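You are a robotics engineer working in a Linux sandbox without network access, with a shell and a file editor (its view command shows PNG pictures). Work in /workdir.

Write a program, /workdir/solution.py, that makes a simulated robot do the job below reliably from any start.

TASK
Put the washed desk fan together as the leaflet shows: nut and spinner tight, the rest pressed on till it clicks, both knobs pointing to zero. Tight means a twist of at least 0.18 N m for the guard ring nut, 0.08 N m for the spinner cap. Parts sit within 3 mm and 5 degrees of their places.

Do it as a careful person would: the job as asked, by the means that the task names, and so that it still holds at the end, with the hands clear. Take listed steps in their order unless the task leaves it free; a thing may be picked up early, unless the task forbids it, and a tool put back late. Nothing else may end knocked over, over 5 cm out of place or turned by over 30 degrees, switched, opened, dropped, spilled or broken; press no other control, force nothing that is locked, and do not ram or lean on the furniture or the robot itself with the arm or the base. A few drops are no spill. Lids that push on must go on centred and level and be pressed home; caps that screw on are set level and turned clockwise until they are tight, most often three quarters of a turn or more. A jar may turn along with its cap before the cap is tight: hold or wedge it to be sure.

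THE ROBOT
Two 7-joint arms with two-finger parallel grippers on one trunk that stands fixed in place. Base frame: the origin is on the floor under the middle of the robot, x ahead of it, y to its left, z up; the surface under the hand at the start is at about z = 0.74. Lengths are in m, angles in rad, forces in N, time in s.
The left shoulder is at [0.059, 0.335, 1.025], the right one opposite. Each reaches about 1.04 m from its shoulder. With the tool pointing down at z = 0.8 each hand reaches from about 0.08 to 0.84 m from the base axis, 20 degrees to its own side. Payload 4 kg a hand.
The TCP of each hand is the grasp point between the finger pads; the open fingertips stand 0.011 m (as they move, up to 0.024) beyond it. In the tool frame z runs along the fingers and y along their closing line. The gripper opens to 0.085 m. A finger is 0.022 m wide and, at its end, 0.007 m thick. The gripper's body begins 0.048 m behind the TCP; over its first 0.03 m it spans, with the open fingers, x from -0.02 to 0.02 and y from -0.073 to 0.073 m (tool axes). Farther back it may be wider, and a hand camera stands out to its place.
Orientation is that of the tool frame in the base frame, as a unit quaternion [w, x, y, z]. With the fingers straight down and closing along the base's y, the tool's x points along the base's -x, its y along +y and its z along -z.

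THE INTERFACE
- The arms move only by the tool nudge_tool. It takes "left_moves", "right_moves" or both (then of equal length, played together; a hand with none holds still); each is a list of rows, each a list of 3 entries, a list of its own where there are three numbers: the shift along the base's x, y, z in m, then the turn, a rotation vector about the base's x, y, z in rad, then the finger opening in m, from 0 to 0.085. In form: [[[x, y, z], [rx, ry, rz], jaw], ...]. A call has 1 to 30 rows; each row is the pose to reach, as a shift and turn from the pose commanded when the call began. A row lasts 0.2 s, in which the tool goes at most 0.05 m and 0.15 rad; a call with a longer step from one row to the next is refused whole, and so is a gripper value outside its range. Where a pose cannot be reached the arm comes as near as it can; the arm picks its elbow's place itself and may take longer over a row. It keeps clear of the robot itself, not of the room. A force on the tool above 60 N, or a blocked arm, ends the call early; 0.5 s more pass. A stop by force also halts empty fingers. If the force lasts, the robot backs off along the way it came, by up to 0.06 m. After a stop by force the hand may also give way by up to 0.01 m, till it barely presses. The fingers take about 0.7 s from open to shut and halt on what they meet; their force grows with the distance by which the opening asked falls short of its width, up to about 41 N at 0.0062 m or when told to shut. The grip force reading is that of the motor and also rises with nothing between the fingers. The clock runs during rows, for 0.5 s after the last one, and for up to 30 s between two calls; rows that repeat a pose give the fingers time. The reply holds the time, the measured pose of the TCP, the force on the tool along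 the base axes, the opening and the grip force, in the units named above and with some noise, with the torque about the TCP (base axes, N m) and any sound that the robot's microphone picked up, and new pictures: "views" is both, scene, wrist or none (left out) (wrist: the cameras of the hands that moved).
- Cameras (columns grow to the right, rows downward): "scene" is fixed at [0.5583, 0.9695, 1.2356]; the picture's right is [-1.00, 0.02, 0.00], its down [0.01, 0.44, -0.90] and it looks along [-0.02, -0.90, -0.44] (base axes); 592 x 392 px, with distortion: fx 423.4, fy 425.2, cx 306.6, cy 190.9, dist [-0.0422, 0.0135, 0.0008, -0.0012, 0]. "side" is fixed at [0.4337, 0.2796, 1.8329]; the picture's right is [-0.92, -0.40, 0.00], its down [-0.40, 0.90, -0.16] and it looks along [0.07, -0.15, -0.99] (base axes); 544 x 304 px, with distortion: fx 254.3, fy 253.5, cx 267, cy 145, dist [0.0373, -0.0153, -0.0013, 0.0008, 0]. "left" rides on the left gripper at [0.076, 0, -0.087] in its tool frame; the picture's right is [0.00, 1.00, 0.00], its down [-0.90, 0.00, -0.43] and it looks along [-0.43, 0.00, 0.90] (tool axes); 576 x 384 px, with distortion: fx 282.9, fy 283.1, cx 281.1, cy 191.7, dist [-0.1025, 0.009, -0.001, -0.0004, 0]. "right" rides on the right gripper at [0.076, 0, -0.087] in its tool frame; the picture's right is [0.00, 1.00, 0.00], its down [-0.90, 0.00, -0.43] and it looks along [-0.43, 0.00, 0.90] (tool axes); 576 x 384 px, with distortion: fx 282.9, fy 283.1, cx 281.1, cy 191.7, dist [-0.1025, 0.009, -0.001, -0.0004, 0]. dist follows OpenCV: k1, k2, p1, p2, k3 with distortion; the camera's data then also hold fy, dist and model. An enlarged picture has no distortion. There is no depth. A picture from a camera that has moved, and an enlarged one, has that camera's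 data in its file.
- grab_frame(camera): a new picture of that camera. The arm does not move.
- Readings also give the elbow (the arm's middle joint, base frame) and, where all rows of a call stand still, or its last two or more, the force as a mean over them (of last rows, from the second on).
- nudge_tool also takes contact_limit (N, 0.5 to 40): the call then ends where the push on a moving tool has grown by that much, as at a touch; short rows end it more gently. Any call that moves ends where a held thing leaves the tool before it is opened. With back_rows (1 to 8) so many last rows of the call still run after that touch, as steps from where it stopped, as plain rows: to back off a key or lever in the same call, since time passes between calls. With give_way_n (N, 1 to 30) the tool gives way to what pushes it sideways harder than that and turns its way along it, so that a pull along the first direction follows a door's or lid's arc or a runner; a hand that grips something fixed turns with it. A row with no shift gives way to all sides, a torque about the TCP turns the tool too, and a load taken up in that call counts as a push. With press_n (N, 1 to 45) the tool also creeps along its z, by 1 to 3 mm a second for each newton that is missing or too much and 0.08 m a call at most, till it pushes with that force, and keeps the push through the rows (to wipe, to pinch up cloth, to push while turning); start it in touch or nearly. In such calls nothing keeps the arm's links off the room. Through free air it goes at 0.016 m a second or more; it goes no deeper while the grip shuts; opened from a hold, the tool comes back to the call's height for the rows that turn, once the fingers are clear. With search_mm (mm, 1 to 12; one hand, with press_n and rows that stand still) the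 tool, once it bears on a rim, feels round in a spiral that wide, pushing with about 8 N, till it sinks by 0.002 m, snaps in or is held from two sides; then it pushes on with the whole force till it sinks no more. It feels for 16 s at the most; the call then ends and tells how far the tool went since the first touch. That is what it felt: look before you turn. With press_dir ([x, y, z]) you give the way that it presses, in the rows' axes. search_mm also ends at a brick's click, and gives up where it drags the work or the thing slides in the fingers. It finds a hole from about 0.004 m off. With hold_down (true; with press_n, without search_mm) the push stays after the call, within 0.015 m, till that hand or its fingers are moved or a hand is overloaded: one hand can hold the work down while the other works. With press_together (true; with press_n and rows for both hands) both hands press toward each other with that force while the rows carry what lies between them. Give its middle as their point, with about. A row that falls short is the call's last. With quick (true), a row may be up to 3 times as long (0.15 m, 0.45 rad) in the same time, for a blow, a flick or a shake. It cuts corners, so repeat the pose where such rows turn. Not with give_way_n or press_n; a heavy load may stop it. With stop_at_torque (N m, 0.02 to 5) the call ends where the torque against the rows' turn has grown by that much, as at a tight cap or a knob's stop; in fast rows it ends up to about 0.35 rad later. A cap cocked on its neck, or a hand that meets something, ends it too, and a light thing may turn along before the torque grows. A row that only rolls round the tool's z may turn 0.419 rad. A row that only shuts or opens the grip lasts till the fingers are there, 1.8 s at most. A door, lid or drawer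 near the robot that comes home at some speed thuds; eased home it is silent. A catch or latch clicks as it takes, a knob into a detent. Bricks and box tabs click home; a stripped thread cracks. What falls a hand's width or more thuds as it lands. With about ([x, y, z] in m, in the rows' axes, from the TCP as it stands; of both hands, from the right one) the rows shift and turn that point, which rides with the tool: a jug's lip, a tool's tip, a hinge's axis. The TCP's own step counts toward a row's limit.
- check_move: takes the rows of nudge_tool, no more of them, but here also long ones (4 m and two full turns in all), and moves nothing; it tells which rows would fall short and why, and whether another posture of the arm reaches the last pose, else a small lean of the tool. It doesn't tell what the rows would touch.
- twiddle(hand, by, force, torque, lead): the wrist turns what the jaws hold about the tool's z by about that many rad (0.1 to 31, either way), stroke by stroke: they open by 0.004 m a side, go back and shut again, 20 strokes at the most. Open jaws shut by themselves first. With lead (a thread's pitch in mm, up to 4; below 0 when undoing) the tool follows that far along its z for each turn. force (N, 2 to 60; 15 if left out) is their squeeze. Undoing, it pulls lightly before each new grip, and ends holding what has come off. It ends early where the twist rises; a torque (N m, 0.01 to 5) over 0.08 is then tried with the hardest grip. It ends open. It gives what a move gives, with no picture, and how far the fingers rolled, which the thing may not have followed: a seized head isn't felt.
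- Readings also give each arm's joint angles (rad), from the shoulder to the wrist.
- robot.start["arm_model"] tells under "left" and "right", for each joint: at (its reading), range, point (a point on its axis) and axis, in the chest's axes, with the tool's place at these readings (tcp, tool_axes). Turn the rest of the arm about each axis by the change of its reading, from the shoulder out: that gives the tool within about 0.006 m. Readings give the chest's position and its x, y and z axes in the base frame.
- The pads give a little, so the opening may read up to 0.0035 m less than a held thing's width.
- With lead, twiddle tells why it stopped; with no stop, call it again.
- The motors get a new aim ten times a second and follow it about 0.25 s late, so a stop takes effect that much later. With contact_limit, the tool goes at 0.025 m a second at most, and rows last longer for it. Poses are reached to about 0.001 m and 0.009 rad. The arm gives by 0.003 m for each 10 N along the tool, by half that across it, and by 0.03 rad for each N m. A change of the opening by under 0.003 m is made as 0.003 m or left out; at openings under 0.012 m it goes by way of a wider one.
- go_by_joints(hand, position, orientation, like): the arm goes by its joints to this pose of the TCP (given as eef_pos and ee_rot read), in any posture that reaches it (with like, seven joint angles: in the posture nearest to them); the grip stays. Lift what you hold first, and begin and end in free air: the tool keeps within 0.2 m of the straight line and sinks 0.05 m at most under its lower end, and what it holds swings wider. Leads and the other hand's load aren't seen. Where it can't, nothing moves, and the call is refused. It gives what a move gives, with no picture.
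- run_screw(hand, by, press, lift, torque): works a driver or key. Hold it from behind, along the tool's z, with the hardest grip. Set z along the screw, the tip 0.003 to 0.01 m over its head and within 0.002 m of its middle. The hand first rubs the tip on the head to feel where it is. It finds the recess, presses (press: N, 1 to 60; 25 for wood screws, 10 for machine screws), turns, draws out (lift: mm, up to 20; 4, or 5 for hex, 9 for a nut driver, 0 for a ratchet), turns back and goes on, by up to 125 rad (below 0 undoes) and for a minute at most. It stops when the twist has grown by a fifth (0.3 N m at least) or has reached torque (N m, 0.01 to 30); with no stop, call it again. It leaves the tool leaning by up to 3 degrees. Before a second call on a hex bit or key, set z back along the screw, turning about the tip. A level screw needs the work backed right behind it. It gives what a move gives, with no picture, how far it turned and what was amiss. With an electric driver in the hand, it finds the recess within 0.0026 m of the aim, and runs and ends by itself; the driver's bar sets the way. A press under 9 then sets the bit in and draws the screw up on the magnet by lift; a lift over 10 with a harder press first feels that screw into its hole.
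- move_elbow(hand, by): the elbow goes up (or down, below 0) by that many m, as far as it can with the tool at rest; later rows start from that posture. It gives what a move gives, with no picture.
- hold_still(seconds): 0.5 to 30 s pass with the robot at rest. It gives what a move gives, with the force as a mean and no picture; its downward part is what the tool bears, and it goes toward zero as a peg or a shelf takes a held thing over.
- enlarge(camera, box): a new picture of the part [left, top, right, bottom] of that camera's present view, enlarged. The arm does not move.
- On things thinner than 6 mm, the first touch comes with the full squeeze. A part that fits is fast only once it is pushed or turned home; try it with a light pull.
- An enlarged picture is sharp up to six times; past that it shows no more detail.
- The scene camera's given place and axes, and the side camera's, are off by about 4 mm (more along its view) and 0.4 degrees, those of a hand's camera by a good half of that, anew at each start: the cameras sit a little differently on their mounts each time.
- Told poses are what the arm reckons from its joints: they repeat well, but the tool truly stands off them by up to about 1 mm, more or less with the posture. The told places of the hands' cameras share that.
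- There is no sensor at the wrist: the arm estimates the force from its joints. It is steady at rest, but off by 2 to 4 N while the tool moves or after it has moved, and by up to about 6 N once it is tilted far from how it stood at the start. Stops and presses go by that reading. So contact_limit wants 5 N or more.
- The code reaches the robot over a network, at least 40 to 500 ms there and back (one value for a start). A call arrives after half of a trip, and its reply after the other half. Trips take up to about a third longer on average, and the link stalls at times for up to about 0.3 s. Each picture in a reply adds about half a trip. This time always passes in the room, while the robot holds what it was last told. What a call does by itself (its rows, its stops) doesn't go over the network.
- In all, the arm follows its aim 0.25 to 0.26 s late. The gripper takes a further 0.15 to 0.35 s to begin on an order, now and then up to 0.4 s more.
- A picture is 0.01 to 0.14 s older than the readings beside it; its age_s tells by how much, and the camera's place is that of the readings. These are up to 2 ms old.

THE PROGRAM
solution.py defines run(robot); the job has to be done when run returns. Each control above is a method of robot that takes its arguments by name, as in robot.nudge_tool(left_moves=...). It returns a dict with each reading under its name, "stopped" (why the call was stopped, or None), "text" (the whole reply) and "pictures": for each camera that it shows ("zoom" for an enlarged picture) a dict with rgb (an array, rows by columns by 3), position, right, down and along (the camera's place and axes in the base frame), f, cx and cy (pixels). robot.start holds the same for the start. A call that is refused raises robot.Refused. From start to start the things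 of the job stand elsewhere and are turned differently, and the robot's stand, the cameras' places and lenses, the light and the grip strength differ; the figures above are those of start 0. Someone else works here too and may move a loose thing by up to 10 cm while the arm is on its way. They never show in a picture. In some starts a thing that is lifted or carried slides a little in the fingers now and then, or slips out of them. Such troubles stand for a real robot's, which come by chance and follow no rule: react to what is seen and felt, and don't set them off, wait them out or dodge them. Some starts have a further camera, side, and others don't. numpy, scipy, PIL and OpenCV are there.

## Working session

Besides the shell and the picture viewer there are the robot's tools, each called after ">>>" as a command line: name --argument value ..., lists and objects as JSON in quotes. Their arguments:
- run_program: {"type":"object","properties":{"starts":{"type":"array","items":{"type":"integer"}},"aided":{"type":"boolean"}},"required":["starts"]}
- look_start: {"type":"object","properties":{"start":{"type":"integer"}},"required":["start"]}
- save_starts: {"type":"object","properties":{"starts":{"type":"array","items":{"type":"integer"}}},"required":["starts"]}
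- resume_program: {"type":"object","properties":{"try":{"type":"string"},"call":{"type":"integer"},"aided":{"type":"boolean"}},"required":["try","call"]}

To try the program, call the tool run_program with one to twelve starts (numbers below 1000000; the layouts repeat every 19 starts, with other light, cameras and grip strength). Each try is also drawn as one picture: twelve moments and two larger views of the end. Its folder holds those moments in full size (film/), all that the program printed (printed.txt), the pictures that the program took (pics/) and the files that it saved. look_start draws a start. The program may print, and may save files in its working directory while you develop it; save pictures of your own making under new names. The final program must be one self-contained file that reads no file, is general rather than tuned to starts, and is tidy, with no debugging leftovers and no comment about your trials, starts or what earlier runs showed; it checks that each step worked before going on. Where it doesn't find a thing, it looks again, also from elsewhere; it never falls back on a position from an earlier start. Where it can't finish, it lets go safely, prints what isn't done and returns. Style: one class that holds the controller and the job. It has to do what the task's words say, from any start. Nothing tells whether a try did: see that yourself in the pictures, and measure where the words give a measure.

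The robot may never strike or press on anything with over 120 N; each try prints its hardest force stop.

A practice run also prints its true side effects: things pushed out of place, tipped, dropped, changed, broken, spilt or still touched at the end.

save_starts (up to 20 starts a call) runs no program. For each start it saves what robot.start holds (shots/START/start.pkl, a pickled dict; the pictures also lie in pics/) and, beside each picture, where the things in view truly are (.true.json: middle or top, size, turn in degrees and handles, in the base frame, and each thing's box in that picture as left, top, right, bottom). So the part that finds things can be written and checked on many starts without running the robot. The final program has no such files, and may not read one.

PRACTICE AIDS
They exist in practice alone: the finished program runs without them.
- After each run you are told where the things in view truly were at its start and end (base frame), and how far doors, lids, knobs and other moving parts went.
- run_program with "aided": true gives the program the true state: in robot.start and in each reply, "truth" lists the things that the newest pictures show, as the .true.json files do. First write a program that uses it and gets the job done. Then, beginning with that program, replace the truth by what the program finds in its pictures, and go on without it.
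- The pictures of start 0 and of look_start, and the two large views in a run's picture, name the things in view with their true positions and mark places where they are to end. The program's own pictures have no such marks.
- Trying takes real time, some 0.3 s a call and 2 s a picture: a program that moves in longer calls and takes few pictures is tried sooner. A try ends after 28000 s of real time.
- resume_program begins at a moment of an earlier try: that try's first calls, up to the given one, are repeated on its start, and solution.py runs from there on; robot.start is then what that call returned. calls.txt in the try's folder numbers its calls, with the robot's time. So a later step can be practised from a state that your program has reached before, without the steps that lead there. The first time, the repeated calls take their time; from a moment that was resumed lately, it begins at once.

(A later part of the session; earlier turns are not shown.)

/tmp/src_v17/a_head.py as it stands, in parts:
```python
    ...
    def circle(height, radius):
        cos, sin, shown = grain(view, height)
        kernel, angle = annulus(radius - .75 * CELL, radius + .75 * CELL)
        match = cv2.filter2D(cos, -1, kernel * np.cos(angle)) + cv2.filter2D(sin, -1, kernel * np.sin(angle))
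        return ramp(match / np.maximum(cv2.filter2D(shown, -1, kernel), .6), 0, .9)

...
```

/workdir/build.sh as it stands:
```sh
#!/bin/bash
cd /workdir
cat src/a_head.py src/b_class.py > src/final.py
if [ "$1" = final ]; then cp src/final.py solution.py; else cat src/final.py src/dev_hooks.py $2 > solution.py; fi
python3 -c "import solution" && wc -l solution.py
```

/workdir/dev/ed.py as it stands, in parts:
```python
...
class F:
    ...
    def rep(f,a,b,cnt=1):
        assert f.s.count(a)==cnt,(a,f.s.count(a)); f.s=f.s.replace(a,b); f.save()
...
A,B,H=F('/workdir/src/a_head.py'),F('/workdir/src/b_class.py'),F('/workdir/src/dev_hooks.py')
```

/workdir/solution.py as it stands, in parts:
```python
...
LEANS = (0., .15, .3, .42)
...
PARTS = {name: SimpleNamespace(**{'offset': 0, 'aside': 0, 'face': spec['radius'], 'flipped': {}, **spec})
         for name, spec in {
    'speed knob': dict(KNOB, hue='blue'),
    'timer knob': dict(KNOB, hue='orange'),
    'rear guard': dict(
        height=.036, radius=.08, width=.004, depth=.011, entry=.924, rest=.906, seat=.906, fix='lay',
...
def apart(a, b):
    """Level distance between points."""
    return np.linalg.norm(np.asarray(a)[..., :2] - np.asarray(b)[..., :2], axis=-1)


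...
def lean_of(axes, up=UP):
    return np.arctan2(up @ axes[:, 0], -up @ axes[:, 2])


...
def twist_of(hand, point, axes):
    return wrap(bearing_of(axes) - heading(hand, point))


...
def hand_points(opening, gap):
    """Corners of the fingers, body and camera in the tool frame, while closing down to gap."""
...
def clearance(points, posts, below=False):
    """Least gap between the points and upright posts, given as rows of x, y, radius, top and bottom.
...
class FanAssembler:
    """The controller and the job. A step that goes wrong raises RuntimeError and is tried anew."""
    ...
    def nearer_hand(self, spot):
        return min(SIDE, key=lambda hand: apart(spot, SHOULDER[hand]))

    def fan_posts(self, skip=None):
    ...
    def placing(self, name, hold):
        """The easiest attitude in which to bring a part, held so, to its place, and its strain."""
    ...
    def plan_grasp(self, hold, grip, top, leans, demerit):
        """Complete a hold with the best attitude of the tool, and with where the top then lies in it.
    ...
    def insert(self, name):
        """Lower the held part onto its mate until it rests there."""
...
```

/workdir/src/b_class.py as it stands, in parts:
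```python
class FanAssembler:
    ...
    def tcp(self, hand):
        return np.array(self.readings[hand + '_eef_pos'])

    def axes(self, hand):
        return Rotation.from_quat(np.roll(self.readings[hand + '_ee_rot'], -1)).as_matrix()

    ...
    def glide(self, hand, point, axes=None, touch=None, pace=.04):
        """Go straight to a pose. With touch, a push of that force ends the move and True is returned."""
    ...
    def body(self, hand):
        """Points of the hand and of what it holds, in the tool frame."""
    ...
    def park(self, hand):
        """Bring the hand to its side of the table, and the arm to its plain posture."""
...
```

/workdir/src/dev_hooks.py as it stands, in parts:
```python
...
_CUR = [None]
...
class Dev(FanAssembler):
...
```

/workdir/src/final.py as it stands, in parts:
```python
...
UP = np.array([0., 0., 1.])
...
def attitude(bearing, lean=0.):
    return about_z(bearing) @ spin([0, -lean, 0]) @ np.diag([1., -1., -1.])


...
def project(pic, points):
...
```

```bash
cd /workdir && sed -n 1,300p src/a_head.py
```

```text
"""Put the desk fan together in the order of its leaflet, seeing with the two hand cameras.

Lengths are in m, angles in rad, forces in N, all in the robot's base frame. A part's position is
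the middle of its top. A hand's bearing is the direction in which its camera stands out, its lean
swings the fingers toward the camera's side, and its twist is the bearing as seen from the shoulder.
"""
from functools import lru_cache, partial
from itertools import product
from types import SimpleNamespace

import cv2
import numpy as np
from scipy.optimize import least_squares
from scipy.spatial.transform import Rotation

UP = np.array([0., 0., 1.])
TABLE, TRAY_FLOOR, TRAY_RIM = .740, .744, .751
TRAY_HALF = np.array([.158, .128])
CELL = .002
GRID = np.stack(np.meshgrid(np.arange(.2, .9, CELL), np.arange(-.66, .72, CELL), indexing='ij'), -1)

SIDE, OTHER = {'left': 1, 'right': -1}, {'left': 'right', 'right': 'left'}
SHOULDER = {hand: np.array([.06, .33 * side, 1.025]) for hand, side in SIDE.items()}
WRIST, FOLDED, REACH, MOST_TWIST, OPEN = .3095, .27, .722, 2.5, .085
LEANS = (0., .15, .3, .42)
CAMERA = np.array([.0755, 0, -.087])
CAMERA_AXES = np.array([[0, -.9026, -.4305], [1, 0, 0], [0, -.4305, .9026]])

# The base, measured from the motor's axis; its y runs from the knobs' edge toward the motor.
PLATE, PLATE_TOP, BOSS_TOP, SHAFT_TOP = np.array([[-.0775, -.13], [.0775, .07]]), .770, .888, .930
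HEAD_BOTTOM, PITCH = .865, .001
LEVELS = np.array([.757, .785, .81, .885, .905, .925, .945, .965])
PINS = {'speed knob': (-.04, -.095), 'timer knob': (.04, -.095)}

# An outline is what shows of an upright thing from above: profiles of (radius, height over its top).
# A shape is a part's whole section from top to underside: (radius, height over its middle). Both in mm.
DISC = [[(16., 0)]]
SET_KNOB = [[(13., 0), (13.6, -.5), (13.75, -1.5), (16., -17)]]
BOSS = [[(13.3, 0)], [(7., 4)], [(3., 42)]]
KNOB = dict(
    height=.017, radius=.014, width=.0277, depth=.013, entry=.796, rest=.787, seat=.787, fix='press',
    outline=[[(13., 0), (13.6, -.5), (13.75, -1.5), (13.85, -16.5)]],
    shape=[(13.6, 8), (13.9, -8.5), (3.2, -7.6)])

# In the leaflet's order. The fingertips grip at `depth` under a part's top, at `offset` from its
# axis; `flipped` tells the grip when it lies upside down. Its top stands at `entry` as it meets its
# mate, at `rest` once on it, and at `seat` when home. Its round `face` shows its `hue`.
PARTS = {name: SimpleNamespace(**{'offset': 0, 'aside': 0, 'face': spec['radius'], 'flipped': {}, **spec})
         for name, spec in {
    'speed knob': dict(KNOB, hue='blue'),
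    'timer knob': dict(KNOB, hue='orange'),
    'rear guard': dict(
        height=.036, radius=.08, width=.004, depth=.011, entry=.924, rest=.906, seat=.906, fix='lay',
        hue='plain', face=.0314, offset=.0785,
        outline=[[(14.2, -33.1)], [(31.4, -33.1)], [(79.85, 0)]],
        shape=[(14.2, -15), (31.4, -15), (80, 18), (31.4, -18), (14.2, -18)]),
    'ring nut': dict(
        height=.014, radius=.023, width=.0458, depth=.011, entry=.902, rest=.893, seat=.887, fix='screw',
        hue='plain', torque=.2,
        outline=[[(22.9, 0), (22.9, -14)], [(13.8, 0)]],
        shape=[(13.8, 7), (22.9, 7), (22.9, -7), (13.8, -7)]),
    'rotor': dict(
        height=.028, radius=.065, width=.038, depth=.009, entry=.958, rest=.920, seat=.920, fix='lay',
        hue='blue', aside=.1, flipped=dict(depth=.006),
        outline=[[(19., 0)], [(3.25, 0)]],
        shape=[(3.25, 14), (19, 14), (65.5, -6), (19, -14), (3.3, -13)]),
    'spinner': dict(
        height=.016, radius=.014, width=.0278, depth=.013, entry=.946, rest=.939, seat=.936, fix='screw',
        hue='plain', torque=.125,
        outline=[[(12., -.3), (14.03, -4.5), (14., -16)]],
        shape=[(12, 7.7), (14, 3), (14, -8), (3.3, -7.5)]),
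    'front guard': dict(
        height=.055, radius=.084, width=.0482, depth=.0085, entry=.961, rest=.9545, seat=.9545, fix='press',
        hue='green', face=.024, aside=.1, flipped=dict(width=.008, depth=.011, offset=.0805),
        outline=[[(24.1, 0)], [(18.15, 0)]],
        shape=[(18.15, 27.5), (24.1, 27.5), (83.8, -15), (83.8, -27.5), (23.8, 12.5)]),
    'hub cover': dict(
        height=.018, radius=.024, width=.0476, depth=.0095, entry=.9725, rest=.966, seat=.966, fix='press',
        hue='yellow', aside=.1, flipped=dict(depth=.015),
        outline=[[(23.65, -2), (23.65, -11.5)]],
        shape=[(23.65, 7.5), (23.65, -3), (18, -9)]),
}.items()}


# Geometry

def wrap(angle):
    return (angle + np.pi) % (2 * np.pi) - np.pi


def spin(vector):
    return Rotation.from_rotvec(vector).as_matrix()


def turn_of(matrix):
    return Rotation.from_matrix(matrix).as_rotvec()


def about_z(angle):
    cos, sin = np.cos(angle), np.sin(angle)
    return np.array([[cos, -sin, 0], [sin, cos, 0], [0, 0, 1]])


def direction(vector):
    return np.arctan2(vector[1], vector[0])


def apart(a, b):
    """Level distance between points."""
    return np.linalg.norm(np.asarray(a)[..., :2] - np.asarray(b)[..., :2], axis=-1)


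def spokes(count):
    angles = np.arange(count) * 2 * np.pi / count
    return np.c_[np.cos(angles), np.sin(angles), np.zeros(count)]


def attitude(bearing, lean=0.):
    return about_z(bearing) @ spin([0, -lean, 0]) @ np.diag([1., -1., -1.])


def bearing_of(axes):
    return direction(axes[:, 1]) + np.pi / 2


def lean_of(axes, up=UP):
    return np.arctan2(up @ axes[:, 0], -up @ axes[:, 2])


def heading(hand, point):
    return direction(np.asarray(point)[:2] - SHOULDER[hand][:2])


def twist_of(hand, point, axes):
    return wrap(bearing_of(axes) - heading(hand, point))


def within_reach(hand, point, axes):
    """The point itself, or the nearest one at its height that the tool reaches in this attitude."""
    wrist = point - WRIST * axes[:, 2] - SHOULDER[hand]
    least, most = np.sqrt(np.maximum(np.square([FOLDED, REACH]) - wrist[2] ** 2, 0)) / np.hypot(*wrist[:2])
    return point + wrist * [1, 1, 0] * (np.clip(1, least, most) - 1)


def strain(hand, point, axes):
    """How awkward a pose is for the arm; infinite if it is out of reach."""
    twist = abs(twist_of(hand, point, axes))
    stretch = np.linalg.norm(point - WRIST * axes[:, 2] - SHOULDER[hand])
    if twist > MOST_TWIST or not FOLDED < stretch < REACH:
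        return np.inf
    return .3 * twist + 3 * max(0, twist - 1.8) + 30 * max(0, stretch - REACH + .03, FOLDED + .07 - stretch)


def tip_length(gap):
    """How far the fingertips stand beyond the TCP at this opening."""
    return np.sqrt(.05715 ** 2 - (gap / 2 - .00538) ** 2) - .0324


def hand_points(opening, gap):
    """Corners of the fingers, body and camera in the tool frame, while closing down to gap."""
    points = [(x, side * y, tip_length(gap) - height)
              for side, x, height in product((-1, 1), (-.011, 0, .011), (0, .006, .012, .025, .05))
              for y in (gap / 2, opening / 2 + .003, opening / 2 + .008 + .45 * height)]
    points += [(x, side * min(.073, opening / 2 + .04), -.048) for x in (-.02, .02) for side in (-1, 1)]
    points += list(product((.055, .1), (-.03, 0, .03), (-.07,)))
    return np.vstack([points] + [spokes(12) * .043 - back * UP for back in (.078, .105, .135, .17)])


def way_in(axes):
    """From where the hand comes to a grasp: from above or, leaning back, along its fingers."""
    return .05 * UP if axes[2, 0] > -.1 else -.14 * axes[:, 2]


def clearance(points, posts, below=False):
    """Least gap between the points and upright posts, given as rows of x, y, radius, top and bottom.

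    The room below a post counts as free only if that is asked for.
    """
    posts = posts[apart(posts, points.mean(0)) < posts[:, 2] + .2]
    gaps = np.maximum(apart(points[:, None], posts) - posts[:, 2], points[:, 2:] - posts[:, 3])
    return (np.maximum(gaps, posts[:, 4] - points[:, 2:]) if below else gaps).min(initial=.1)


def rectangle(corners, centre, angle):
    """Points along the edge of a rectangle that is turned about its origin and set at centre."""
    (x0, y0), (x1, y1) = corners
    ends = np.array([(x0, y0), (x1, y0), (x1, y1), (x0, y1), (x0, y0)])
    edge = np.vstack([np.linspace(a, b, int(apart(a, b) / .006)) for a, b in zip(ends, ends[1:])])
    return centre + edge @ about_z(angle)[:2, :2].T


def inside(points, corners, centre, angle, margin=0.):
    local = (np.asarray(points)[..., :2] - centre) @ about_z(angle)[:2, :2]
    return ((local > corners[0] - margin) & (local < corners[1] + margin)).all(-1)


def posts_at(spots, radius, top, bottom=0.):
    spots = np.atleast_2d(spots)[:, :2]
    return np.c_[spots, np.tile([radius, top, bottom], (len(spots), 1))]


# Pictures

def project(pic, points):
    rays = points - pic['position']
    depth = np.maximum(rays @ pic['along'], 1e-3)
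    u, v = rays @ pic['right'] / depth, rays @ pic['down'] / depth
    if 'dist' in pic:
        k1, k2, p1, p2, k3 = pic['dist']
        r2 = u * u + v * v
        k = 1 + r2 * (k1 + r2 * (k2 + r2 * k3))
        u, v = (u * k + 2 * p1 * u * v + p2 * (r2 + 2 * u * u),
                v * k + p1 * (r2 + 2 * v * v) + 2 * p2 * u * v)
    return np.stack([pic['cx'] + pic['f'] * u, pic['cy'] + pic.get('fy', pic['f']) * v], -1)


def remount(pic, error):
    """The picture with its camera shifted and turned by a mounting error, in the camera's axes."""
    axes = np.column_stack([pic['right'], pic['down'], pic['along']])
    right, down, along = (axes @ spin(error[3:])).T
    return dict(pic, position=pic['position'] + axes @ error[:3], right=right, down=down, along=along)


def pixels_per_metre(pic, point):
    return pic['f'] / ((point - pic['position']) @ pic['along'])


def tones(rgb):
    """Blue against red, green against both, and lightness, on a log scale."""
    red, green, blue = np.moveaxis(np.log(rgb.astype(np.float32) + 8), -1, 0)
    return np.dstack([blue - red, green - (red + blue) / 2, (red + green + blue) / 3])


def weighted(image):
    return image * np.float32([2.5, 3.5, .8])


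def sample(image, pixels):
    pixels = pixels.astype(np.float32)
    return cv2.remap(image, pixels[..., 0], pixels[..., 1], cv2.INTER_LINEAR)


def ramp(value, zero, one):
    return np.clip((value - zero) / (one - zero), 0, 1)


# Measuring round things in enlarged pictures

def normals_of(pic, points, tangents):
    """A curve's normals in the picture."""
    along = project(pic, points + .01 * tangents) - project(pic, points)
    return np.c_[-along[:, 1], along[:, 0]] / np.linalg.norm(along, axis=1)[:, None]


def contour(pic, outline, centre, count):
    """Points of an outline's silhouette about its centre, and their outward normals in the picture."""
    out, eye = spokes(count), pic['position'] - centre
    points = []
    for profile in outline:
        radius, height = np.array(profile).T / 1000
        widest = np.argmax((radius - (out @ eye)[:, None]) / (eye[2] - height), 1)
        points.append(out * radius[widest, None] + np.outer(height[widest], UP))
    points = np.vstack(points)
    return points, normals_of(pic, centre + points, np.cross(UP, points))


def edge_finder(pic, blur):
    """A function that tells, for rows of pixels, how strong an edge across each row's normal is."""
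    image = cv2.GaussianBlur(weighted(tones(pic['rgb'])), (0, 0), blur) * (blur * 1.25)
    slopes = cv2.Sobel(image, -1, 1, 0, ksize=1), cv2.Sobel(image, -1, 0, 1, ksize=1)

    def strength(pixels, normals):
        gx, gy = (sample(slope, pixels) for slope in slopes)
        nx, ny = normals.T[:, :, None, None]
        return np.maximum(np.linalg.norm(gx * nx + gy * ny, axis=-1)
                          - np.linalg.norm(gx * ny - gy * nx, axis=-1), 0)
    return strength


def nearest_edges(strength, pixels, normals, width):
    """The edge that each pixel has within width along its normal, and how far that can be trusted."""
    offsets, rows = np.linspace(-1.5, 1.5, 61) * width, np.arange(len(pixels))
    edges = strength(pixels[:, None] + offsets[:, None] * normals[:, None], normals)
    best = np.clip(np.argmax(edges * np.exp(-.5 * (offsets / width) ** 2), 1), 1, 59)
    for _ in range(6):
        here = edges[rows, best]
        best = np.clip(best + (edges[rows, best + 1] > here) - (edges[rows, best - 1] > here), 1, 59)
    height = edges[rows, best]
    trust = np.sqrt(height / (height + .15)) * (height > .05) * (abs(offsets[best]) < 1.4 * width)
    return pixels + offsets[best, None] * normals, trust


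def fit_outline(pic, outline, centre, span):
    """Fit a level outline near centre; returns its centre and the share of it that lies on edges."""
    scale = pixels_per_metre(pic, centre)
    step = max(.0004, 1 / scale, span / 30)
    steps = np.arange(-span, span + step / 2, step)
    shifts = np.stack(np.meshgrid(steps, steps, [0]), -1).reshape(-1, 3)
    points, normals = contour(pic, outline, centre, 72)
    edges = edge_finder(pic, max(1, .6 * step * scale))(
```

```bash
cd /workdir && ls runs | tail -15 && cat dev/ev.sh dev/f.sh && cat src/dev_hooks.py && ls runs/024* | head -30
```

```text
023_start15
023_start16
023_start7
023_start8
024_start31
024_start32
024_start33
024_start34
024_start35
024_start36
024_start37
024_start38
024_start39
024_start40
025_start34
#!/bin/bash
# ev.sh RUN : recovery events
grep -E 'DROPPED|INJECT|FOUND|pose\[|!!|> (hand_over|take_off)|thud' /workdir/runs/$1/log.txt | sed -E 's/RuntimeError//; s/([0-9]\.[0-9]{3})[0-9]+/\1/g; s/  +/ /g' | grep -v 'slipped out' | grep -v FOUND | cut -c1-${W:-150}
#!/bin/bash
sed -E 's/ q \[[^]]*\]//; s/ +/ /g; s/\{.contact_limit.: ([0-9]+)\}/c\1/; s/ Tz [-0-9.]+//; s/stopped in //' | cut -c1-${W:-110}


# ---------------- DEV HOOKS ----------------
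import pickle as _pk, time as _time, traceback as _tb, builtins as _bi
_LOG = []; _REC = []; _TRUTH = {}
np.set_printoptions(precision=4, suppress=True, linewidth=250)
def _log(s, *a): _LOG.append('%6.1f #%d ' % (s.readings['time_s'], s.ncalls) + ' '.join(str(x) for x in a))
_NAMES = {'rear guard': 'rear fan guard', 'ring nut': 'guard ring nut', 'rotor': 'fan rotor', 'spinner': 'spinner cap', 'front guard': 'front fan guard'}
_fit = fit_outline
_CUR = [None]
def fit_outline(pic, outline, centre, span, **kw):
    r = _fit(pic, outline, centre, span); s = _CUR[0]
    who = [f.name for f in _tb.extract_stack()[:-1] if f.name not in ('w', 'measure')][-1]
    nm = next((n for n, p in PARTS.items() if p.outline is outline), 'disc' if outline is DISC else 'boss' if outline is BOSS else 'setknob')
    _log(s, '    fit[%d]' % len(_REC), who, nm, np.round(r[0], 4), 'd', np.round((r[0] - centre) * 1e3, 1), 'share %.2f' % r[1])
    _REC.append(dict(pic=dict(pic, rgb=cv2.imencode('.jpg', pic['rgb'], [1, 95])[1]), outline=outline, centre=centre, span=span, kw=kw, r=r, who=who, nm=nm))
    return r
_fp = find_pose
def _pack(pic): return dict(pic, rgb=cv2.imencode('.jpg', pic['rgb'], [1, 97, 7, 0x111111])[1])
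def find_pose(pics, shape, centre):
    r = _fp(pics, shape, centre); s = _CUR[0]; t = _TRUTH.get(_NAMES.get(s.sought, s.sought))
    _log(s, '    pose[%d]' % len(_REC), 'guess', centre, '->', r[0], 'tilt %.0f share %.2f' % (np.degrees(np.arccos(r[1][2])), r[2]), *(('TRUE', t['centre'], t['tilt']) if t else ()))
    _REC.append(dict(pics=[_pack(p) for p in pics], centre=centre, r=r, who='pose', nm=s.sought, t=t))
    return r
_sl = stray_likeness
def stray_likeness(pics, part):
    s = _CUR[0]; _log(s, '    stray[%d]' % len(_REC))
    _REC.append(dict(pics=[_pack(p) for p in pics], who='stray', nm=s.sought, spot=s.strays[s.sought], axis=s.axis, yaw=s.yaw, trays=s.trays, placed=list(s.placed), truth=dict(_TRUTH), t=_TRUTH.get(_NAMES.get(s.sought, s.sought))))
    return _sl(pics, part)
class Dev(FanAssembler):
    ncalls = 0
    def call(s, control, **a):
        r = FanAssembler.call(s, control, **a); s.ncalls += 1
        for l in r['text'].splitlines():
            if 'heard' in l: _log(s, '  ***', l)
        h = a.get('hand') or ('left' if 'left_moves' in a else 'right')
        if control in ('nudge_tool', 'twiddle'):
            opt = {k: v for k, v in a.items() if 'moves' not in k and k != 'hand'}
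            extra = {k: r[k] for k in ('fingers rolled', 'strokes') if k in r}
            _log(s, '      .', h, s.tcp(h), 'F', r[h + '_force'], 'Tz', r[h + '_wrist_torque'][2], 'gap', s.gap(h), 'q', np.round(r[h + '_joint angles'][2:], 1), opt or '', extra or '', ('STOP ' + r['stopped'][:150]) if r['stopped'] else '')
        tr = r.get('truth')
        for t in (tr['things'] if isinstance(tr, dict) else tr or []): _TRUTH[t['name']] = t
        return r
def _wrap(name):
    f = getattr(FanAssembler, name)
    def w(s, *a, **k):
        _log(s, '>', name, *[x for x in a if isinstance(x, (str, int, float))])
        if name == 'search': s.sought = a[0]
        try: r = f(s, *a, **k)
        except Exception as e:
            if not getattr(e, 'logged', 0): e.logged = 1; _log(s, '!!', name, repr(e))
            raise
        if name == 'plan_grasp': _log(s, '  plan lean %.2f twist %.2f' % (np.arcsin(r.level[2, 0]), twist_of(r.hand, a[2], r.level)), 'top', r.top)
        if name == 'search' and r:
            t = _TRUTH.get(_NAMES.get(a[0], a[0]), {}); _log(s, '  FOUND', a[0], r[0], 'tilt %.0f' % np.degrees(np.arccos(r[1][2])), 'r %.3f' % apart(r[0], s.axis), 'TRUE', t.get('centre'), t.get('tilt'))
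        if name == 'calibrate': _log(s, '  mount', {h: np.round(v * 1e3, 1) for h, v in s.mount_error.items()})
        if name in ('find_fan', 'sight_place'): _log(s, '  axis', s.axis, 'yaw %.1f' % np.degrees(s.yaw))
        if name == 'survey': _log(s, '  trays', s.trays)
        if name == 'check_hold': _log(s, '  hold', s.hold.top, 'lean %.3f' % np.arcsin(s.hold.level[2, 0]))
        if name == 'check_hold' and _NAMES.get(s.hold.name, s.hold.name) in _TRUTH:
            t = _TRUTH[_NAMES.get(s.hold.name, s.hold.name)]; h = s.hold.hand
            _log(s, '  TRUE hold', np.round((np.array(t['centre']) + PARTS[s.hold.name].height / 2 * UP - s.tcp(h)) @ s.axes(h) * 1e3, 1), 'tilt', t['tilt'], 'yaw', t['yaw'], 'mine %.1f' % np.degrees(wrap(s.hold.pointer - bearing_of(s.hold.level) + bearing_of(s.axes(h)) - np.pi / 2)))
        if name == 'inspect' and a[1] in PINS: _log(s, '  pointer err %.1f' % np.degrees(wrap((pointer_angle(r.pic, r.top) or 9) - np.pi / 2 - s.yaw)))
        if name == 'insert': _log(s, '  proud %.1f' % (((s.tcp(s.hold.hand) + s.axes(s.hold.hand) @ s.hold.top)[2] - PARTS[a[0]].rest) * 1e3), 'off', np.round(((s.tcp(s.hold.hand) + s.axes(s.hold.hand) @ s.hold.top)[:2] - s.place(a[0])) * 1e3, 1))
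        if name == 'fit':
            for n in (_NAMES.get(a[0], a[0]), 'desk fan base'):
                if n in _TRUTH: _log(s, '  TRUE', n, *[_TRUTH[n][k] for k in ('centre', 'yaw', 'tilt', 'foot_top_z')])
        return r
    setattr(Dev, name, w)
for _n in ('survey find_fan calibrate shift_base fit pick plan_grasp check_hold sight_place insert push press screw tighten inspect put_down recover release search fetch hand_over point_to_zero take_off').split():
    if hasattr(FanAssembler, _n): _wrap(_n)
def run(robot):
    s = _CUR[0] = Dev(robot); t = _time.process_time()
    try: s.run()
    except BaseException: _LOG.append(_tb.format_exc()); print(_tb.format_exc()[-700:])
    finally:
        _log(s, 'cpu %.0f' % (_time.process_time() - t)); open('log.txt', 'w').write('\n'.join(_LOG) + '\n'); _pk.dump(_REC, open('rec.pkl', 'wb'))
runs/024_start31:
calls.txt
film
film.png
log.txt
pics
printed.txt
rec.pkl
solution.py

runs/024_start32:
calls.txt
film
film.png
log.txt
pics
printed.txt
rec.pkl
solution.py

runs/024_start33:
calls.txt
film
film.png
log.txt
pics
printed.txt
rec.pkl
solution.py
```

```bash
cd /workdir && grep -n -B9 '!!' runs/024_start35/log.txt | W=150 dev/f.sh; grep -E 'axis|trays' runs/024_start35/log.txt | head -5 | cut -c1-220; grep -n -B9 '!!' runs/024_start36/log.txt runs/024_start38/log.txt | cut -d: -f2- | sed 's/runs.024_start...log.txt//' | W=150 dev/f.sh
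```

```text
266- 331.0 #212 fit[40] locate ring nut [0.4862 0.259 0.754 ] d [ 0.2 -1. -0. ] share 1.00
267- 331.0 #212 > plan_grasp
268- 331.0 #212 plan lean 0.00 twist 1.53 top [0. 0. 0.011]
269- 336.2 #213 . left [0.4736 0.1997 0.9803] F [0.3, 0.2, -0.7] gap 0.0585 
270- 337.6 #214 . left [0.4736 0.1995 0.9399] F [0.6, 0.3, 0.2] gap 0.0585 
271- 337.6 #215 fit[41] pick ring nut [0.4867 0.2589 0.7548] d [ 0.5 -0.1 0.8] share 1.00
272- 339.3 #216 . left [0.487 0.2598 0.94 ] F [0.6, 0.3, -0.1] gap 0.0585 
273- 341.1 #217 . left [0.4868 0.2591 0.8146] F [-0.4, 0.8, -0.2] gap 0.0585 
274- 342.5 #218 . left [0.4873 0.258 0.809 ] F [-0.9, 1.1, 2.2] gap 0.0585 c10 STOP row 1 (left hand): the force on the tool changed by as much as was
275: 342.5 #218 !! pick RuntimeError('the fingers met something beside the ring nut')
--
288- 356.0 #228 fit[43] locate ring nut [0.4864 0.2589 0.7535] d [ 0.4 -1.1 -0.5] share 1.00
289- 356.0 #228 > plan_grasp
290- 356.0 #228 plan lean 0.00 twist 2.47 top [0. 0. 0.011]
291- 362.7 #229 . left [0.5267 0.2135 0.9802] F [0.7, 0.9, 0.2] gap 0.0585 
292- 364.1 #230 . left [0.5271 0.2139 0.9402] F [1.8, 1.1, -0.2] gap 0.0585 
293- 364.1 #231 fit[44] pick ring nut [0.4864 0.2587 0.7545] d [-0. -0.2 0.5] share 1.00
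294- 365.7 #232 . left [0.4864 0.2593 0.9398] F [0.4, 0.2, 0.4] gap 0.0585 
295- 367.5 #233 . left [0.4863 0.2581 0.8151] F [-0.3, 0.3, 0.3] gap 0.0585 
296- 368.9 #234 . left [0.4875 0.2586 0.8091] F [0.5, 2.0, 3.5] gap 0.0585 c10 STOP row 1 (left hand): the force on the tool changed by as much as was
297: 368.9 #234 !! pick RuntimeError('the fingers met something beside the ring nut')
  46.9 #21   trays [(array([0.474, 0.432]), 0.06981316953897476), (array([ 0.464, -0.156]), 0.05235987901687622)]
  59.3 #28   axis [0.5099 0.1299] yaw 90.9
 139.1 #81   axis [0.5114 0.131 ] yaw 90.7
 166.9 #100   axis [0.5114 0.1308] yaw 90.7
 241.7 #148   axis [0.5114 0.1309] yaw 90.7
-260- 373.2 #212 . left [0.5758 0.3202 0.85 ] F [1.6, -0.1, 0.5] gap 0.0155 
-261- 373.2 #213 fit[36] pick rear guard [0.6361 0.3266 0.7804] d [-0.1 0.2 0.4] share 0.98
-262- 375.1 #214 . left [0.6272 0.4049 0.8497] F [1.1, -0.5, -0.2] gap 0.0155 
-263- 376.3 #215 . left [0.6279 0.4046 0.8443] F [2.2, 0.4, -0.2] gap 0.0155 
 10} 
 10} 
 10} 
-267- 382.7 #219 . left [0.6283 0.4047 0.7931] F [1.5, -0.7, 1.1] gap 0.0019 
 the held thing left the tool; the commanded pose is now the measured one
269: 383.9 #220 !! pick RuntimeError('the rear guard slipped out of the fingers')
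--
-304- 473.5 #252 . left [0.5743 0.3207 0.9807] F [-0.1, 0.9, -0.3] gap 0.0161 
-305- 475.3 #253 . left [0.5738 0.3218 0.85 ] F [1.7, 0.5, 0.7] gap 0.0161 
-306- 475.3 #254 fit[42] pick rear guard [0.634 0.3277 0.7804] d [-0.1 0.1 0.4] share 0.98
-307- 477.2 #255 . left [0.626 0.4057 0.85 ] F [0.2, 0.7, -0.5] gap 0.0161 
-308- 478.4 #256 . left [0.6263 0.4059 0.8432] F [1.0, 1.6, -1.0] gap 0.0161 
 10} 
 10} 
 10} 
-312- 484.8 #260 . left [0.6252 0.4057 0.7922] F [0.9, 0.2, 0.8] gap 0.0 
313: 484.8 #260 !! pick RuntimeError('the fingers did not close on the rear guard')
--
-109- 202.7 #113 . left [0.513 0.4356 0.9796] F [0.0, -1.2, 1.0] gap 0.0403 
-110- 204.5 #114 . left [0.5127 0.4363 0.8398] F [0.8, -0.9, 0.7] gap 0.0403 
-111- 204.5 #115 fit[22] pick speed knob [0.5254 0.4946 0.7575] d [-0.3 -0.6 -3.5] share 1.00
-112- 206.2 #116 . left [0.5257 0.4949 0.8401] F [-0.3, -1.4, 0.3] gap 0.0403 
-113- 207.4 #117 . left [0.5254 0.4946 0.8221] F [0.9, -1.9, 0.5] gap 0.0403 
 10} 
 10} 
 10} 
-117- 214.1 #121 . left [0.5259 0.4949 0.7718] F [0.5, -1.0, 1.5] gap 0.0 
118: 214.1 #121 !! pick RuntimeError('the fingers did not close on the speed knob')
--
 10} 
 10} 
-282- 419.5 #248 . left [0.6706 0.5024 0.7936] F [-1.1, -1.6, 0.5] gap 0.0029 
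-283- 421.1 #249 . left [0.6706 0.5026 0.8438] F [-0.3, -0.7, -1.1] gap 0.0029 
-284- 421.1 #249 > check_hold
-285- 421.1 #250 fit[43] check_hold rear guard [0.6891 0.4271 0.8295] d [ 2.5 1.3 -0.6] share 0.79
-286- 421.1 #250 hold [-0.0004 0.0785 0.0135] lean 0.004
-287- 421.1 #250 > sight_place rear guard
 the held thing left the tool; the commanded pose is now the measured one
289: 422.8 #251 !! sight_place RuntimeError('the rear guard slipped out of the fingers')
```

```bash
cd /workdir && sed -n 298,330p runs/024_start35/log.txt | W=130 dev/f.sh; echo; sed -n 262,269p runs/024_start36/log.txt | W=130 dev/f.sh;  sed -n 308,313p runs/024_start36/log.txt | W=130 dev/f.sh; grep -n -A12 'pick rear guard' runs/024_start36/log.txt | tail -14 | W=130 dev/f.sh; cat runs/024_start36/printed.txt
```

```text
 368.9 #234 > recover
 370.3 #235 . left [0.487 0.2586 0.8092] F [0.1, 2.6, 4.2] gap 0.0705 
 372.1 #236 . left [0.4865 0.2589 0.9085] F [1.0, 1.7, 0.7] gap 0.0705 
 372.1 #236 > find_fan
 373.9 #237 . left [0.4863 0.2596 1.0594] F [-0.5, 1.1, 1.0] gap 0.0853 
 378.9 #238 . left [0.4609 0.1543 1.0603] F [0.3, 2.4, 0.4] gap 0.0853 
 379.7 #239 . left [0.4607 0.1542 1.0604] F [0.2, 2.3, 0.3] gap 0.0853 
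 379.7 #241 fit[45] see_head boss [0.5125 0.1306 0.8891] d [-1.5 0.6 1.1] share 0.91
 379.7 #241 axis [0.5125 0.1306] yaw 90.7
 379.7 #241 > fit ring nut
 379.7 #241 > pick ring nut
 383.0 #242 . left [0.4319 0.2698 1.0599] F [-0.1, 1.0, 0.9] gap 0.0853 
 384.4 #243 . left [0.4317 0.2686 0.9806] F [-0.1, 0.6, 0.7] gap 0.0853 
 384.4 #245 fit[46] locate ring nut [0.4864 0.2587 0.7537] d [ 0.4 -1.3 -0.3] share 1.00
 384.4 #245 > plan_grasp
 384.4 #245 plan lean 0.00 twist 1.32 top [0. 0. 0.011]
 389.5 #246 . left [0.4619 0.2034 0.9807] F [0.4, 0.9, 1.3] gap 0.0585 
 390.9 #247 . left [0.4615 0.204 0.9394] F [1.0, 0.2, 1.0] gap 0.0585 
 390.9 #248 fit[47] pick ring nut [0.4866 0.2589 0.755 ] d [0.2 0.2 1. ] share 1.00
 392.7 #249 . left [0.4868 0.2586 0.9401] F [-0.1, 1.2, 0.3] gap 0.0585 
 394.5 #250 . left [0.4862 0.2589 0.8144] F [0.7, 0.5, 0.3] gap 0.0585 
 397.2 #251 . left [0.4866 0.2588 0.7714] F [1.1, 1.4, -0.3] gap 0.0585 c10 
 398.4 #252 . left [0.4871 0.259 0.7681] F [0.5, 0.5, 1.2] gap 0.0585 c10 
 399.6 #253 . left [0.4865 0.2584 0.765 ] F [0.0, 1.0, 0.5] gap 0.0585 c10 
 401.5 #254 . left [0.4866 0.2584 0.7652] F [0.1, 1.1, 0.5] gap 0.0455 
 403.1 #255 . left [0.4866 0.2585 0.8151] F [0.4, 0.5, -0.6] gap 0.0455 
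 403.1 #255 > check_hold
 403.1 #256 fit[48] check_hold ring nut [0.4865 0.2588 0.8038] d [-0.2 -0.1 -0.1] share 0.95
 403.1 #256 hold [0.0003 0. 0.0112] lean 0.006
 403.1 #256 > sight_place ring nut
 405.2 #257 . left [0.487 0.2584 0.9733] F [0.3, 1.0, -1.2] gap 0.0455 
 408.6 #258 . left [0.4547 0.1516 0.9729] F [0.5, 1.2, 1.0] gap 0.0455 
 408.6 #259 fit[49] sight_place boss [0.5128 0.1305 0.8899] d [ 0.3 -0.1 1.9] share 0.86

 375.1 #214 . left [0.6272 0.4049 0.8497] F [1.1, -0.5, -0.2] gap 0.0155 
 376.3 #215 . left [0.6279 0.4046 0.8443] F [2.2, 0.4, -0.2] gap 0.0155 
 379.1 #216 . left [0.6278 0.4047 0.7987] F [0.8, -0.4, 0.8] gap 0.0155 c10 
 380.3 #217 . left [0.6281 0.4049 0.7974] F [0.5, -0.1, 1.2] gap 0.0155 c10 
 381.5 #218 . left [0.6281 0.4046 0.7929] F [1.0, -0.6, 0.9] gap 0.0155 c10 
 382.7 #219 . left [0.6283 0.4047 0.7931] F [1.5, -0.7, 1.1] gap 0.0019 
 383.9 #220 . left [0.6285 0.4043 0.8436] F [1.9, 1.0, -0.5] gap 0.0 STOP row 4 (left hand): the held thing left the tool; the com
 383.9 #220 !! pick RuntimeError('the rear guard slipped out of the fingers')
 478.4 #256 . left [0.6263 0.4059 0.8432] F [1.0, 1.6, -1.0] gap 0.0161 
 481.2 #257 . left [0.6258 0.4051 0.7998] F [1.5, -0.4, 0.2] gap 0.0161 c10 
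 482.4 #258 . left [0.6261 0.4061 0.7982] F [2.5, -0.1, 2.5] gap 0.0161 c10 
 483.6 #259 . left [0.6249 0.4061 0.7928] F [1.3, 0.1, 1.1] gap 0.0161 c10 
 484.8 #260 . left [0.6252 0.4057 0.7922] F [0.9, 0.2, 0.8] gap 0.0 
 484.8 #260 !! pick RuntimeError('the fingers did not close on the rear guard')
337- 515.3 #279 . left [0.5516 0.3391 0.8499] F [0.9, 1.2, 0.5] gap 0.0161 
338: 515.3 #280 fit[46] pick rear guard [0.6124 0.3452 0.7805] d [0.3 0. 0.5] share 0.98
339- 517.1 #281 . left [0.6045 0.4235 0.8501] F [1.2, 0.3, 0.5] gap 0.0161 
340- 518.3 #282 . left [0.604 0.4232 0.8439] F [2.3, 1.2, 1.1] gap 0.0161 
341- 521.1 #283 . left [0.6042 0.4234 0.7991] F [0.4, -0.6, 1.0] gap 0.0161 c10 
342- 522.3 #284 . left [0.6041 0.424 0.797 ] F [1.0, 0.3, 2.0] gap 0.0161 c10 
343- 523.5 #285 . left [0.6042 0.4229 0.7932] F [0.3, -0.1, 2.1] gap 0.0161 c10 
344- 524.9 #286 . left [0.604 0.4229 0.7939] F [1.6, 0.1, 1.7] gap 0.0031 
345- 526.6 #287 . left [0.6044 0.4229 0.8434] F [1.0, -1.3, -1.2] gap 0.0031 
346- 526.6 #287 > check_hold
347- 526.6 #288 fit[47] check_hold rear guard [0.6104 0.3451 0.8292] d [-2.4 0.2 -0.2] share 0.73
348- 526.6 #288 hold [0.0005 0.0785 0.0139] lean 0.006
349- 526.6 #288 > sight_place rear guard
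350- 528.6 #289 . left [0.6042 0.4228 0.9982] F [0.0, 0.4, 0.2] gap 0.0031 
Trouble: the rear guard slipped out of the fingers.
Trouble: the fingers did not close on the rear guard.
The fan is assembled.
```

```bash
cd /workdir && for d in runs/0*; do if [ -f $d/printed.txt ] && ! grep -q 'P_DROP\|INJECT' $d/solution.py; then grep -H 'slipped\|does not lie' $d/printed.txt; fi; done | sed 's/runs.//; s/printed.txt//' ; python3 - <<'E'
import glob,re
for f in sorted(glob.glob('/workdir/runs/0*/log.txt')):
    L=open(f).read().split('\n')
    out=[]
    for i,l in enumerate(L):
        if 'check_hold rear guard' in l and 'fit[' in l:
            g=re.findall(r'gap ([0-9.]+)',L[i-2]); h=re.findall(r'hold \[([^\]]*)\]',L[i+1])
            out.append((g[0] if g else '?')+':'+(h[0].split()[-1] if h else '?'))
    if out and int(f.split('/')[-2][:3])>=14: print(f.split('/')[-2],' '.join(out))
E
```

```text
015_start0/:Trouble: the speed knob slipped out of the fingers.
017_start12/:Trouble: the ring nut slipped out of the fingers.
017_start16/:Trouble: the rear guard slipped out of the fingers.
017_start16/:Trouble: the rear guard slipped out of the fingers.
017_start2/:Trouble: the front guard slipped out of the fingers.
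018_start1/:speed knob the speed knob slipped out of the fingers
018_start1/:timer knob the timer knob slipped out of the fingers
018_start1/:ring nut the ring nut slipped out of the fingers
018_start14/:speed knob the speed knob slipped out of the fingers
018_start14/:timer knob the timer knob slipped out of the fingers
018_start14/:rear guard the rear guard slipped out of the fingers
018_start17/:speed knob the speed knob slipped out of the fingers
018_start17/:timer knob the timer knob slipped out of the fingers
018_start17/:ring nut the ring nut slipped out of the fingers
018_start17/:rotor the rotor slipped out of the fingers
018_start18/:speed knob the speed knob slipped out of the fingers
018_start18/:timer knob the timer knob slipped out of the fingers
018_start18/:ring nut the ring nut slipped out of the fingers
018_start3/:timer knob the timer knob slipped out of the fingers
018_start3/:ring nut the ring nut slipped out of the fingers
018_start3/:spinner the spinner slipped out of the fingers
018_start3/:hub cover the hub cover slipped out of the fingers
018_start4/:speed knob the speed knob slipped out of the fingers
018_start4/:timer knob the timer knob slipped out of the fingers
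018_start4/:ring nut the ring nut slipped out of the fingers
018_start4/:spinner the spinner slipped out of the fingers
018_start6/:speed knob the speed knob slipped out of the fingers
018_start6/:timer knob the timer knob slipped out of the fingers
018_start6/:ring nut the ring nut slipped out of the fingers
018_start6/:spinner the spinner slipped out of the fingers
018_start6/:front guard the front guard slipped out of the fingers
018_start9/:speed knob the speed knob slipped out of the fingers
018_start9/:timer knob the timer knob slipped out of the fingers
018_start9/:spinner the spinner does not lie in the fingers as it should
018_start9/:hub cover the hub cover slipped out of the fingers
024_start36/:Trouble: the rear guard slipped out of the fingers.
024_start38/:Trouble: the rear guard slipped out of the fingers.
024_start40/:Trouble: the rear guard does not lie in the fingers as it should.
015_start1 0.0028:0.0145 0.0028:0.0145
015_start3 0.0022:0.0143 0.0022:0.0157
015_start5 0.0027:0.0146 0.0027:0.0146
015_start6 0.0029:0.0144 0.0029:0.0144
015_start8 0.0036:0.0144 0.0036:0.0144
017_start10 0.0032:0.0136 0.0032:0.0136
017_start11 0.0029:0.0137 0.0029:0.0137
017_start12 0.0027:0.0129 0.0027:0.0129
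017_start13 0.0036:0.0128 0.0036:0.0143
017_start15 0.0025:0.0133 0.0025:0.0149
017_start16 0.0036:0.0133 0.0036:0.0129 0.002:0.0138 0.002:0.0155
017_start2 0.0033:0.0134 0.0033:0.0134
017_start4 0.0037:0.0132 0.0037:0.0146
017_start7 0.0035:0.0134 0.0035:0.0134
018_start1 0.0028:0.013 0.0028:0.013
018_start14 0.0036:0.0136
018_start17 0.0032:0.0134 0.0032:0.0134
018_start18 0.0029:0.0134 0.0029:0.0134
018_start3 0.0019:0.0139 0.0019:0.0139
018_start4 0.0037:0.0135 0.0037:0.0135
018_start6 0.0029:0.0136 0.0029:0.0136
018_start9 0.0036:0.014 0.0036:0.014
021_start6 0.0036:0.0131 0.0036:0.0131
022_start0 0.0027:0.0139 0.0019:0.0196
022_start1 0.0028:0.0146 0.0036:0.0138 0.0036:0.0138
022_start10 0.0035:0.0139 0.0035:0.0139
022_start11 0.0025:0.0132 0.0025:0.0174
022_start2 0.0037:0.0126 0.0037:0.0126
022_start5 0.0027:0.0135 0.0036:0.0137 0.0036:0.0137
022_start8 0.0036:0.0135 0.0036:0.0135
023_start1 0.0028:0.0133 0.0028:0.0137 0.0028:0.0137
023_start13 0.0036:0.0139 0.0036:0.0134 0.0036:0.0134
023_start14 0.0032:0.0135 0.0036:0.0133 0.0036:0.0133
023_start15 0.0028:0.014
023_start16 0.0036:0.0135 0.0036:0.0136 0.0027:0.0136
023_start7 0.0035:0.013
023_start8 0.0036:0.0133 0.0036:0.0133
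024_start31 0.0026:0.0135 0.0026:0.0135
024_start32 0.002:0.0146 0.002:0.0146
024_start33 0.0036:0.0135 0.0032:0.0135
024_start34 0.0027:0.013 0.0027:0.018
024_start35 0.002:0.0138 0.002:0.0138
024_start36 0.0031:0.0139 0.0031:0.0139
024_start37 0.0024:0.0142 0.0024:0.0142
024_start38 0.0029:0.0135 0.0032:0.0181 0.0032:0.0181
024_start39 0.0029:0.0138 0.0029:0.0138
024_start40 0.0021:0.0221 0.0021:? 0.0037:0.014 0.0037:0.014
```

```bash
cd /workdir && cat > /tmp/x1.py <<'E'

def run(robot):
    s = _CUR[0] = Dev(robot)
    s.park('right')
    ims=[]
    for b in (0, np.pi/2):
        s.jaw['left']=.058
        s.glide('left', np.array([.55,.5,.93]), attitude(b))
        pic = robot.grab_frame(camera='scene')['pictures']['scene']
        c = project(pic, s.tcp('left')+.09*UP)
        z = robot.enlarge(camera='scene', box=[int(c[0]-150),int(max(0,c[1]-100)),int(c[0]+150),int(max(0,c[1]-100)+200)])['pictures']['zoom']
        im = z['rgb'].copy()
        for p in project(z, s.tcp('left')+s.body('left')@s.axes('left').T): cv2.circle(im,(int(p[0]),int(p[1])),2,(255,0,0),-1)
        ims.append(im)
    cv2.imwrite('hand.png', np.hstack(ims)[...,::-1])
E
./build.sh x /tmp/x1.py
```

```text
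1554 solution.py
```

>>> run_program --starts '[35]' --aided true

```text
start 35: the program ran to its end; ended at 21 s after 11 calls; force stops 0; side effects: none; picture: runs/026_start35/film.png
truly, at the start (base frame, m): desk fan base middle [0.542, 0.13, 0.835], turned 91.0 degrees; rear fan guard middle [0.533, 0.472, 0.762], turned -176.0 degrees; fan rotor middle [0.379, -0.11, 0.758], turned -156.0 degrees; speed knob middle [0.338, 0.469, 0.752], turned -164.0 degrees; timer knob middle [0.507, 0.336, 0.752], turned 135.0 degrees; guard ring nut middle [0.487, 0.258, 0.747], turned -109.0 degrees; spinner cap middle [0.516, -0.065, 0.752], turned -35.0 degrees; front fan guard middle [0.525, -0.18, 0.771], turned -86.0 degrees; hub cover middle [0.362, 0.384, 0.753], turned 88.0 degrees; fan drying tray middle [0.472, 0.434, 0.745], turned -86.0 degrees; desk fan leaflet middle [0.826, 0.238, 0.873], turned -109.0 degrees; fan drying tray middle [0.462, -0.153, 0.745], turned -86.0 degrees
truly, at the end (base frame, m): desk fan base middle [0.542, 0.13, 0.835], turned 91.0 degrees; rear fan guard middle [0.533, 0.472, 0.762], turned -176.0 degrees; fan rotor middle [0.379, -0.11, 0.758], turned -156.0 degrees; speed knob middle [0.338, 0.469, 0.752], turned -164.0 degrees; timer knob middle [0.507, 0.336, 0.752], turned 135.0 degrees; guard ring nut middle [0.487, 0.258, 0.747], turned -109.0 degrees; spinner cap middle [0.516, -0.065, 0.752], turned -35.0 degrees; front fan guard middle [0.525, -0.18, 0.771], turned -86.0 degrees; hub cover middle [0.362, 0.384, 0.753], turned 88.0 degrees; fan drying tray middle [0.472, 0.434, 0.745], turned -86.0 degrees; green toddler t-shirt middle [0.5, 0.719, 0.762], its own corners (two of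 the hem, then the upper outer ends) [[0.546, 0.663, 0.756], [0.514, 0.666, 0.741], [0.529, 0.723, 0.741], [0.396, 0.666, 0.741]], the middle of its top edge [0.484, 0.754, 0.744], 23% lying open; desk fan leaflet middle [0.826, 0.238, 0.873], turned -109.0 degrees
```

View /workdir/runs/026_start35/hand.png

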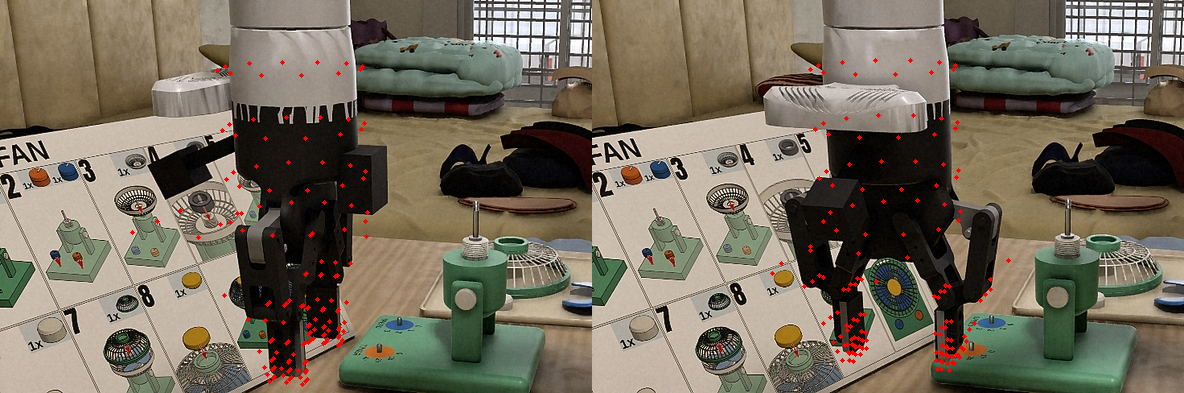

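```bash
cd /workdir && cat dev/ed.py && python3 - <<'E'
import sys; sys.path.insert(0,'dev')
from ed import *
A.rep("""    points += list(product((.055, .1), (-.03, 0, .03), (-.07,)))
""","""    points += [*product((.055, .1), (-.03, 0, .03), [-.07]), *product([-.062], (-.02, 0, .02), [-.095])]
""")
E
./build.sh && cat > /tmp/p.py <<'E'
import sys; sys.path.insert(0,'/workdir')
from solution import *
class R: start={}; Refused=Exception
for leans in (LEANS,(*LEANS,-.15)):
  for nut in ((.4866,.2589),(.47,.245),(.50,.0),(.53,.25)):
    s=FanAssembler(R()); s.axis=np.array([.5114,.1309]); s.yaw=np.radians(90.7); s.fan_known=True
    s.trays=[(np.array([0.474, 0.432]), 0.0698), (np.array([ 0.464, -0.156]), 0.0524)]
    s.placed=['speed knob','timer knob','rear guard']; s.done=list(s.placed)
    top=np.r_[nut,.754]; hand=s.nearer_hand(top); name='ring nut'; part=PARTS[name]
    h=s.plan_grasp(SimpleNamespace(name=name,hand=hand,pointer=None),part,top,leans,lambda hold:min(s.placing(name,hold)[0],12))
    pts=top-h.level@h.top+hand_points(part.width+.012,part.width)@h.level.T
    print(nut,'%.3f'%apart(top,s.axis),hand,'lean %.2f twist %.2f'%(lean_of(h.level),twist_of(hand,top,h.level)),'room %.4f %.4f'%(clearance(pts,s.fan_posts()),clearance(pts,s.fan_posts(),True)))
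E
python3 /tmp/p.py
```

```text
import re
class F:
    def __init__(f,p): f.p=p; f.s=open(p).read()
    def rep(f,a,b,cnt=1):
        assert f.s.count(a)==cnt,(a,f.s.count(a)); f.s=f.s.replace(a,b); f.save()
    def span(f,name):
        m=re.search(r'    def %s\(self.*?(?=\n    def |\n    # |\n\ndef )'%name,f.s,re.S) or re.search(r'^def %s\(.*?(?=\n\n\S|\Z)'%name,f.s,re.S|re.M)
        assert m,name; return m
    def method(f,name,new):
        m=f.span(name); f.s=f.s[:m.start()]+new.strip('\n')+'\n'+f.s[m.end():]; f.save()
    def drop(f,name):
        m=f.span(name); f.s=f.s[:m.start()]+f.s[m.end():].lstrip('\n'); f.save()
    def save(f): open(f.p,'w').write(f.s)
A,B,H=F('/workdir/src/a_head.py'),F('/workdir/src/b_class.py'),F('/workdir/src/dev_hooks.py')
1539 solution.py
(0.4866, 0.2589) 0.130 left lean 0.42 twist -0.67 room 0.0023 0.0023
(0.47, 0.245) 0.121 left lean 0.42 twist -1.79 room 0.0023 0.0023
(0.5, 0.0) 0.131 left lean 0.42 twist 1.59 room 0.0023 0.0023
(0.53, 0.25) 0.121 left lean 0.42 twist -0.77 room 0.0023 0.0023
(0.4866, 0.2589) 0.130 left lean -0.15 twist 1.00 room -0.0029 0.0083
(0.47, 0.245) 0.121 left lean -0.15 twist 1.67 room -0.0004 -0.0004
(0.5, 0.0) 0.131 left lean -0.15 twist -0.93 room 0.0045 0.0045
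(0.53, 0.25) 0.121 left lean -0.15 twist 1.01 room -0.0004 -0.0004
```

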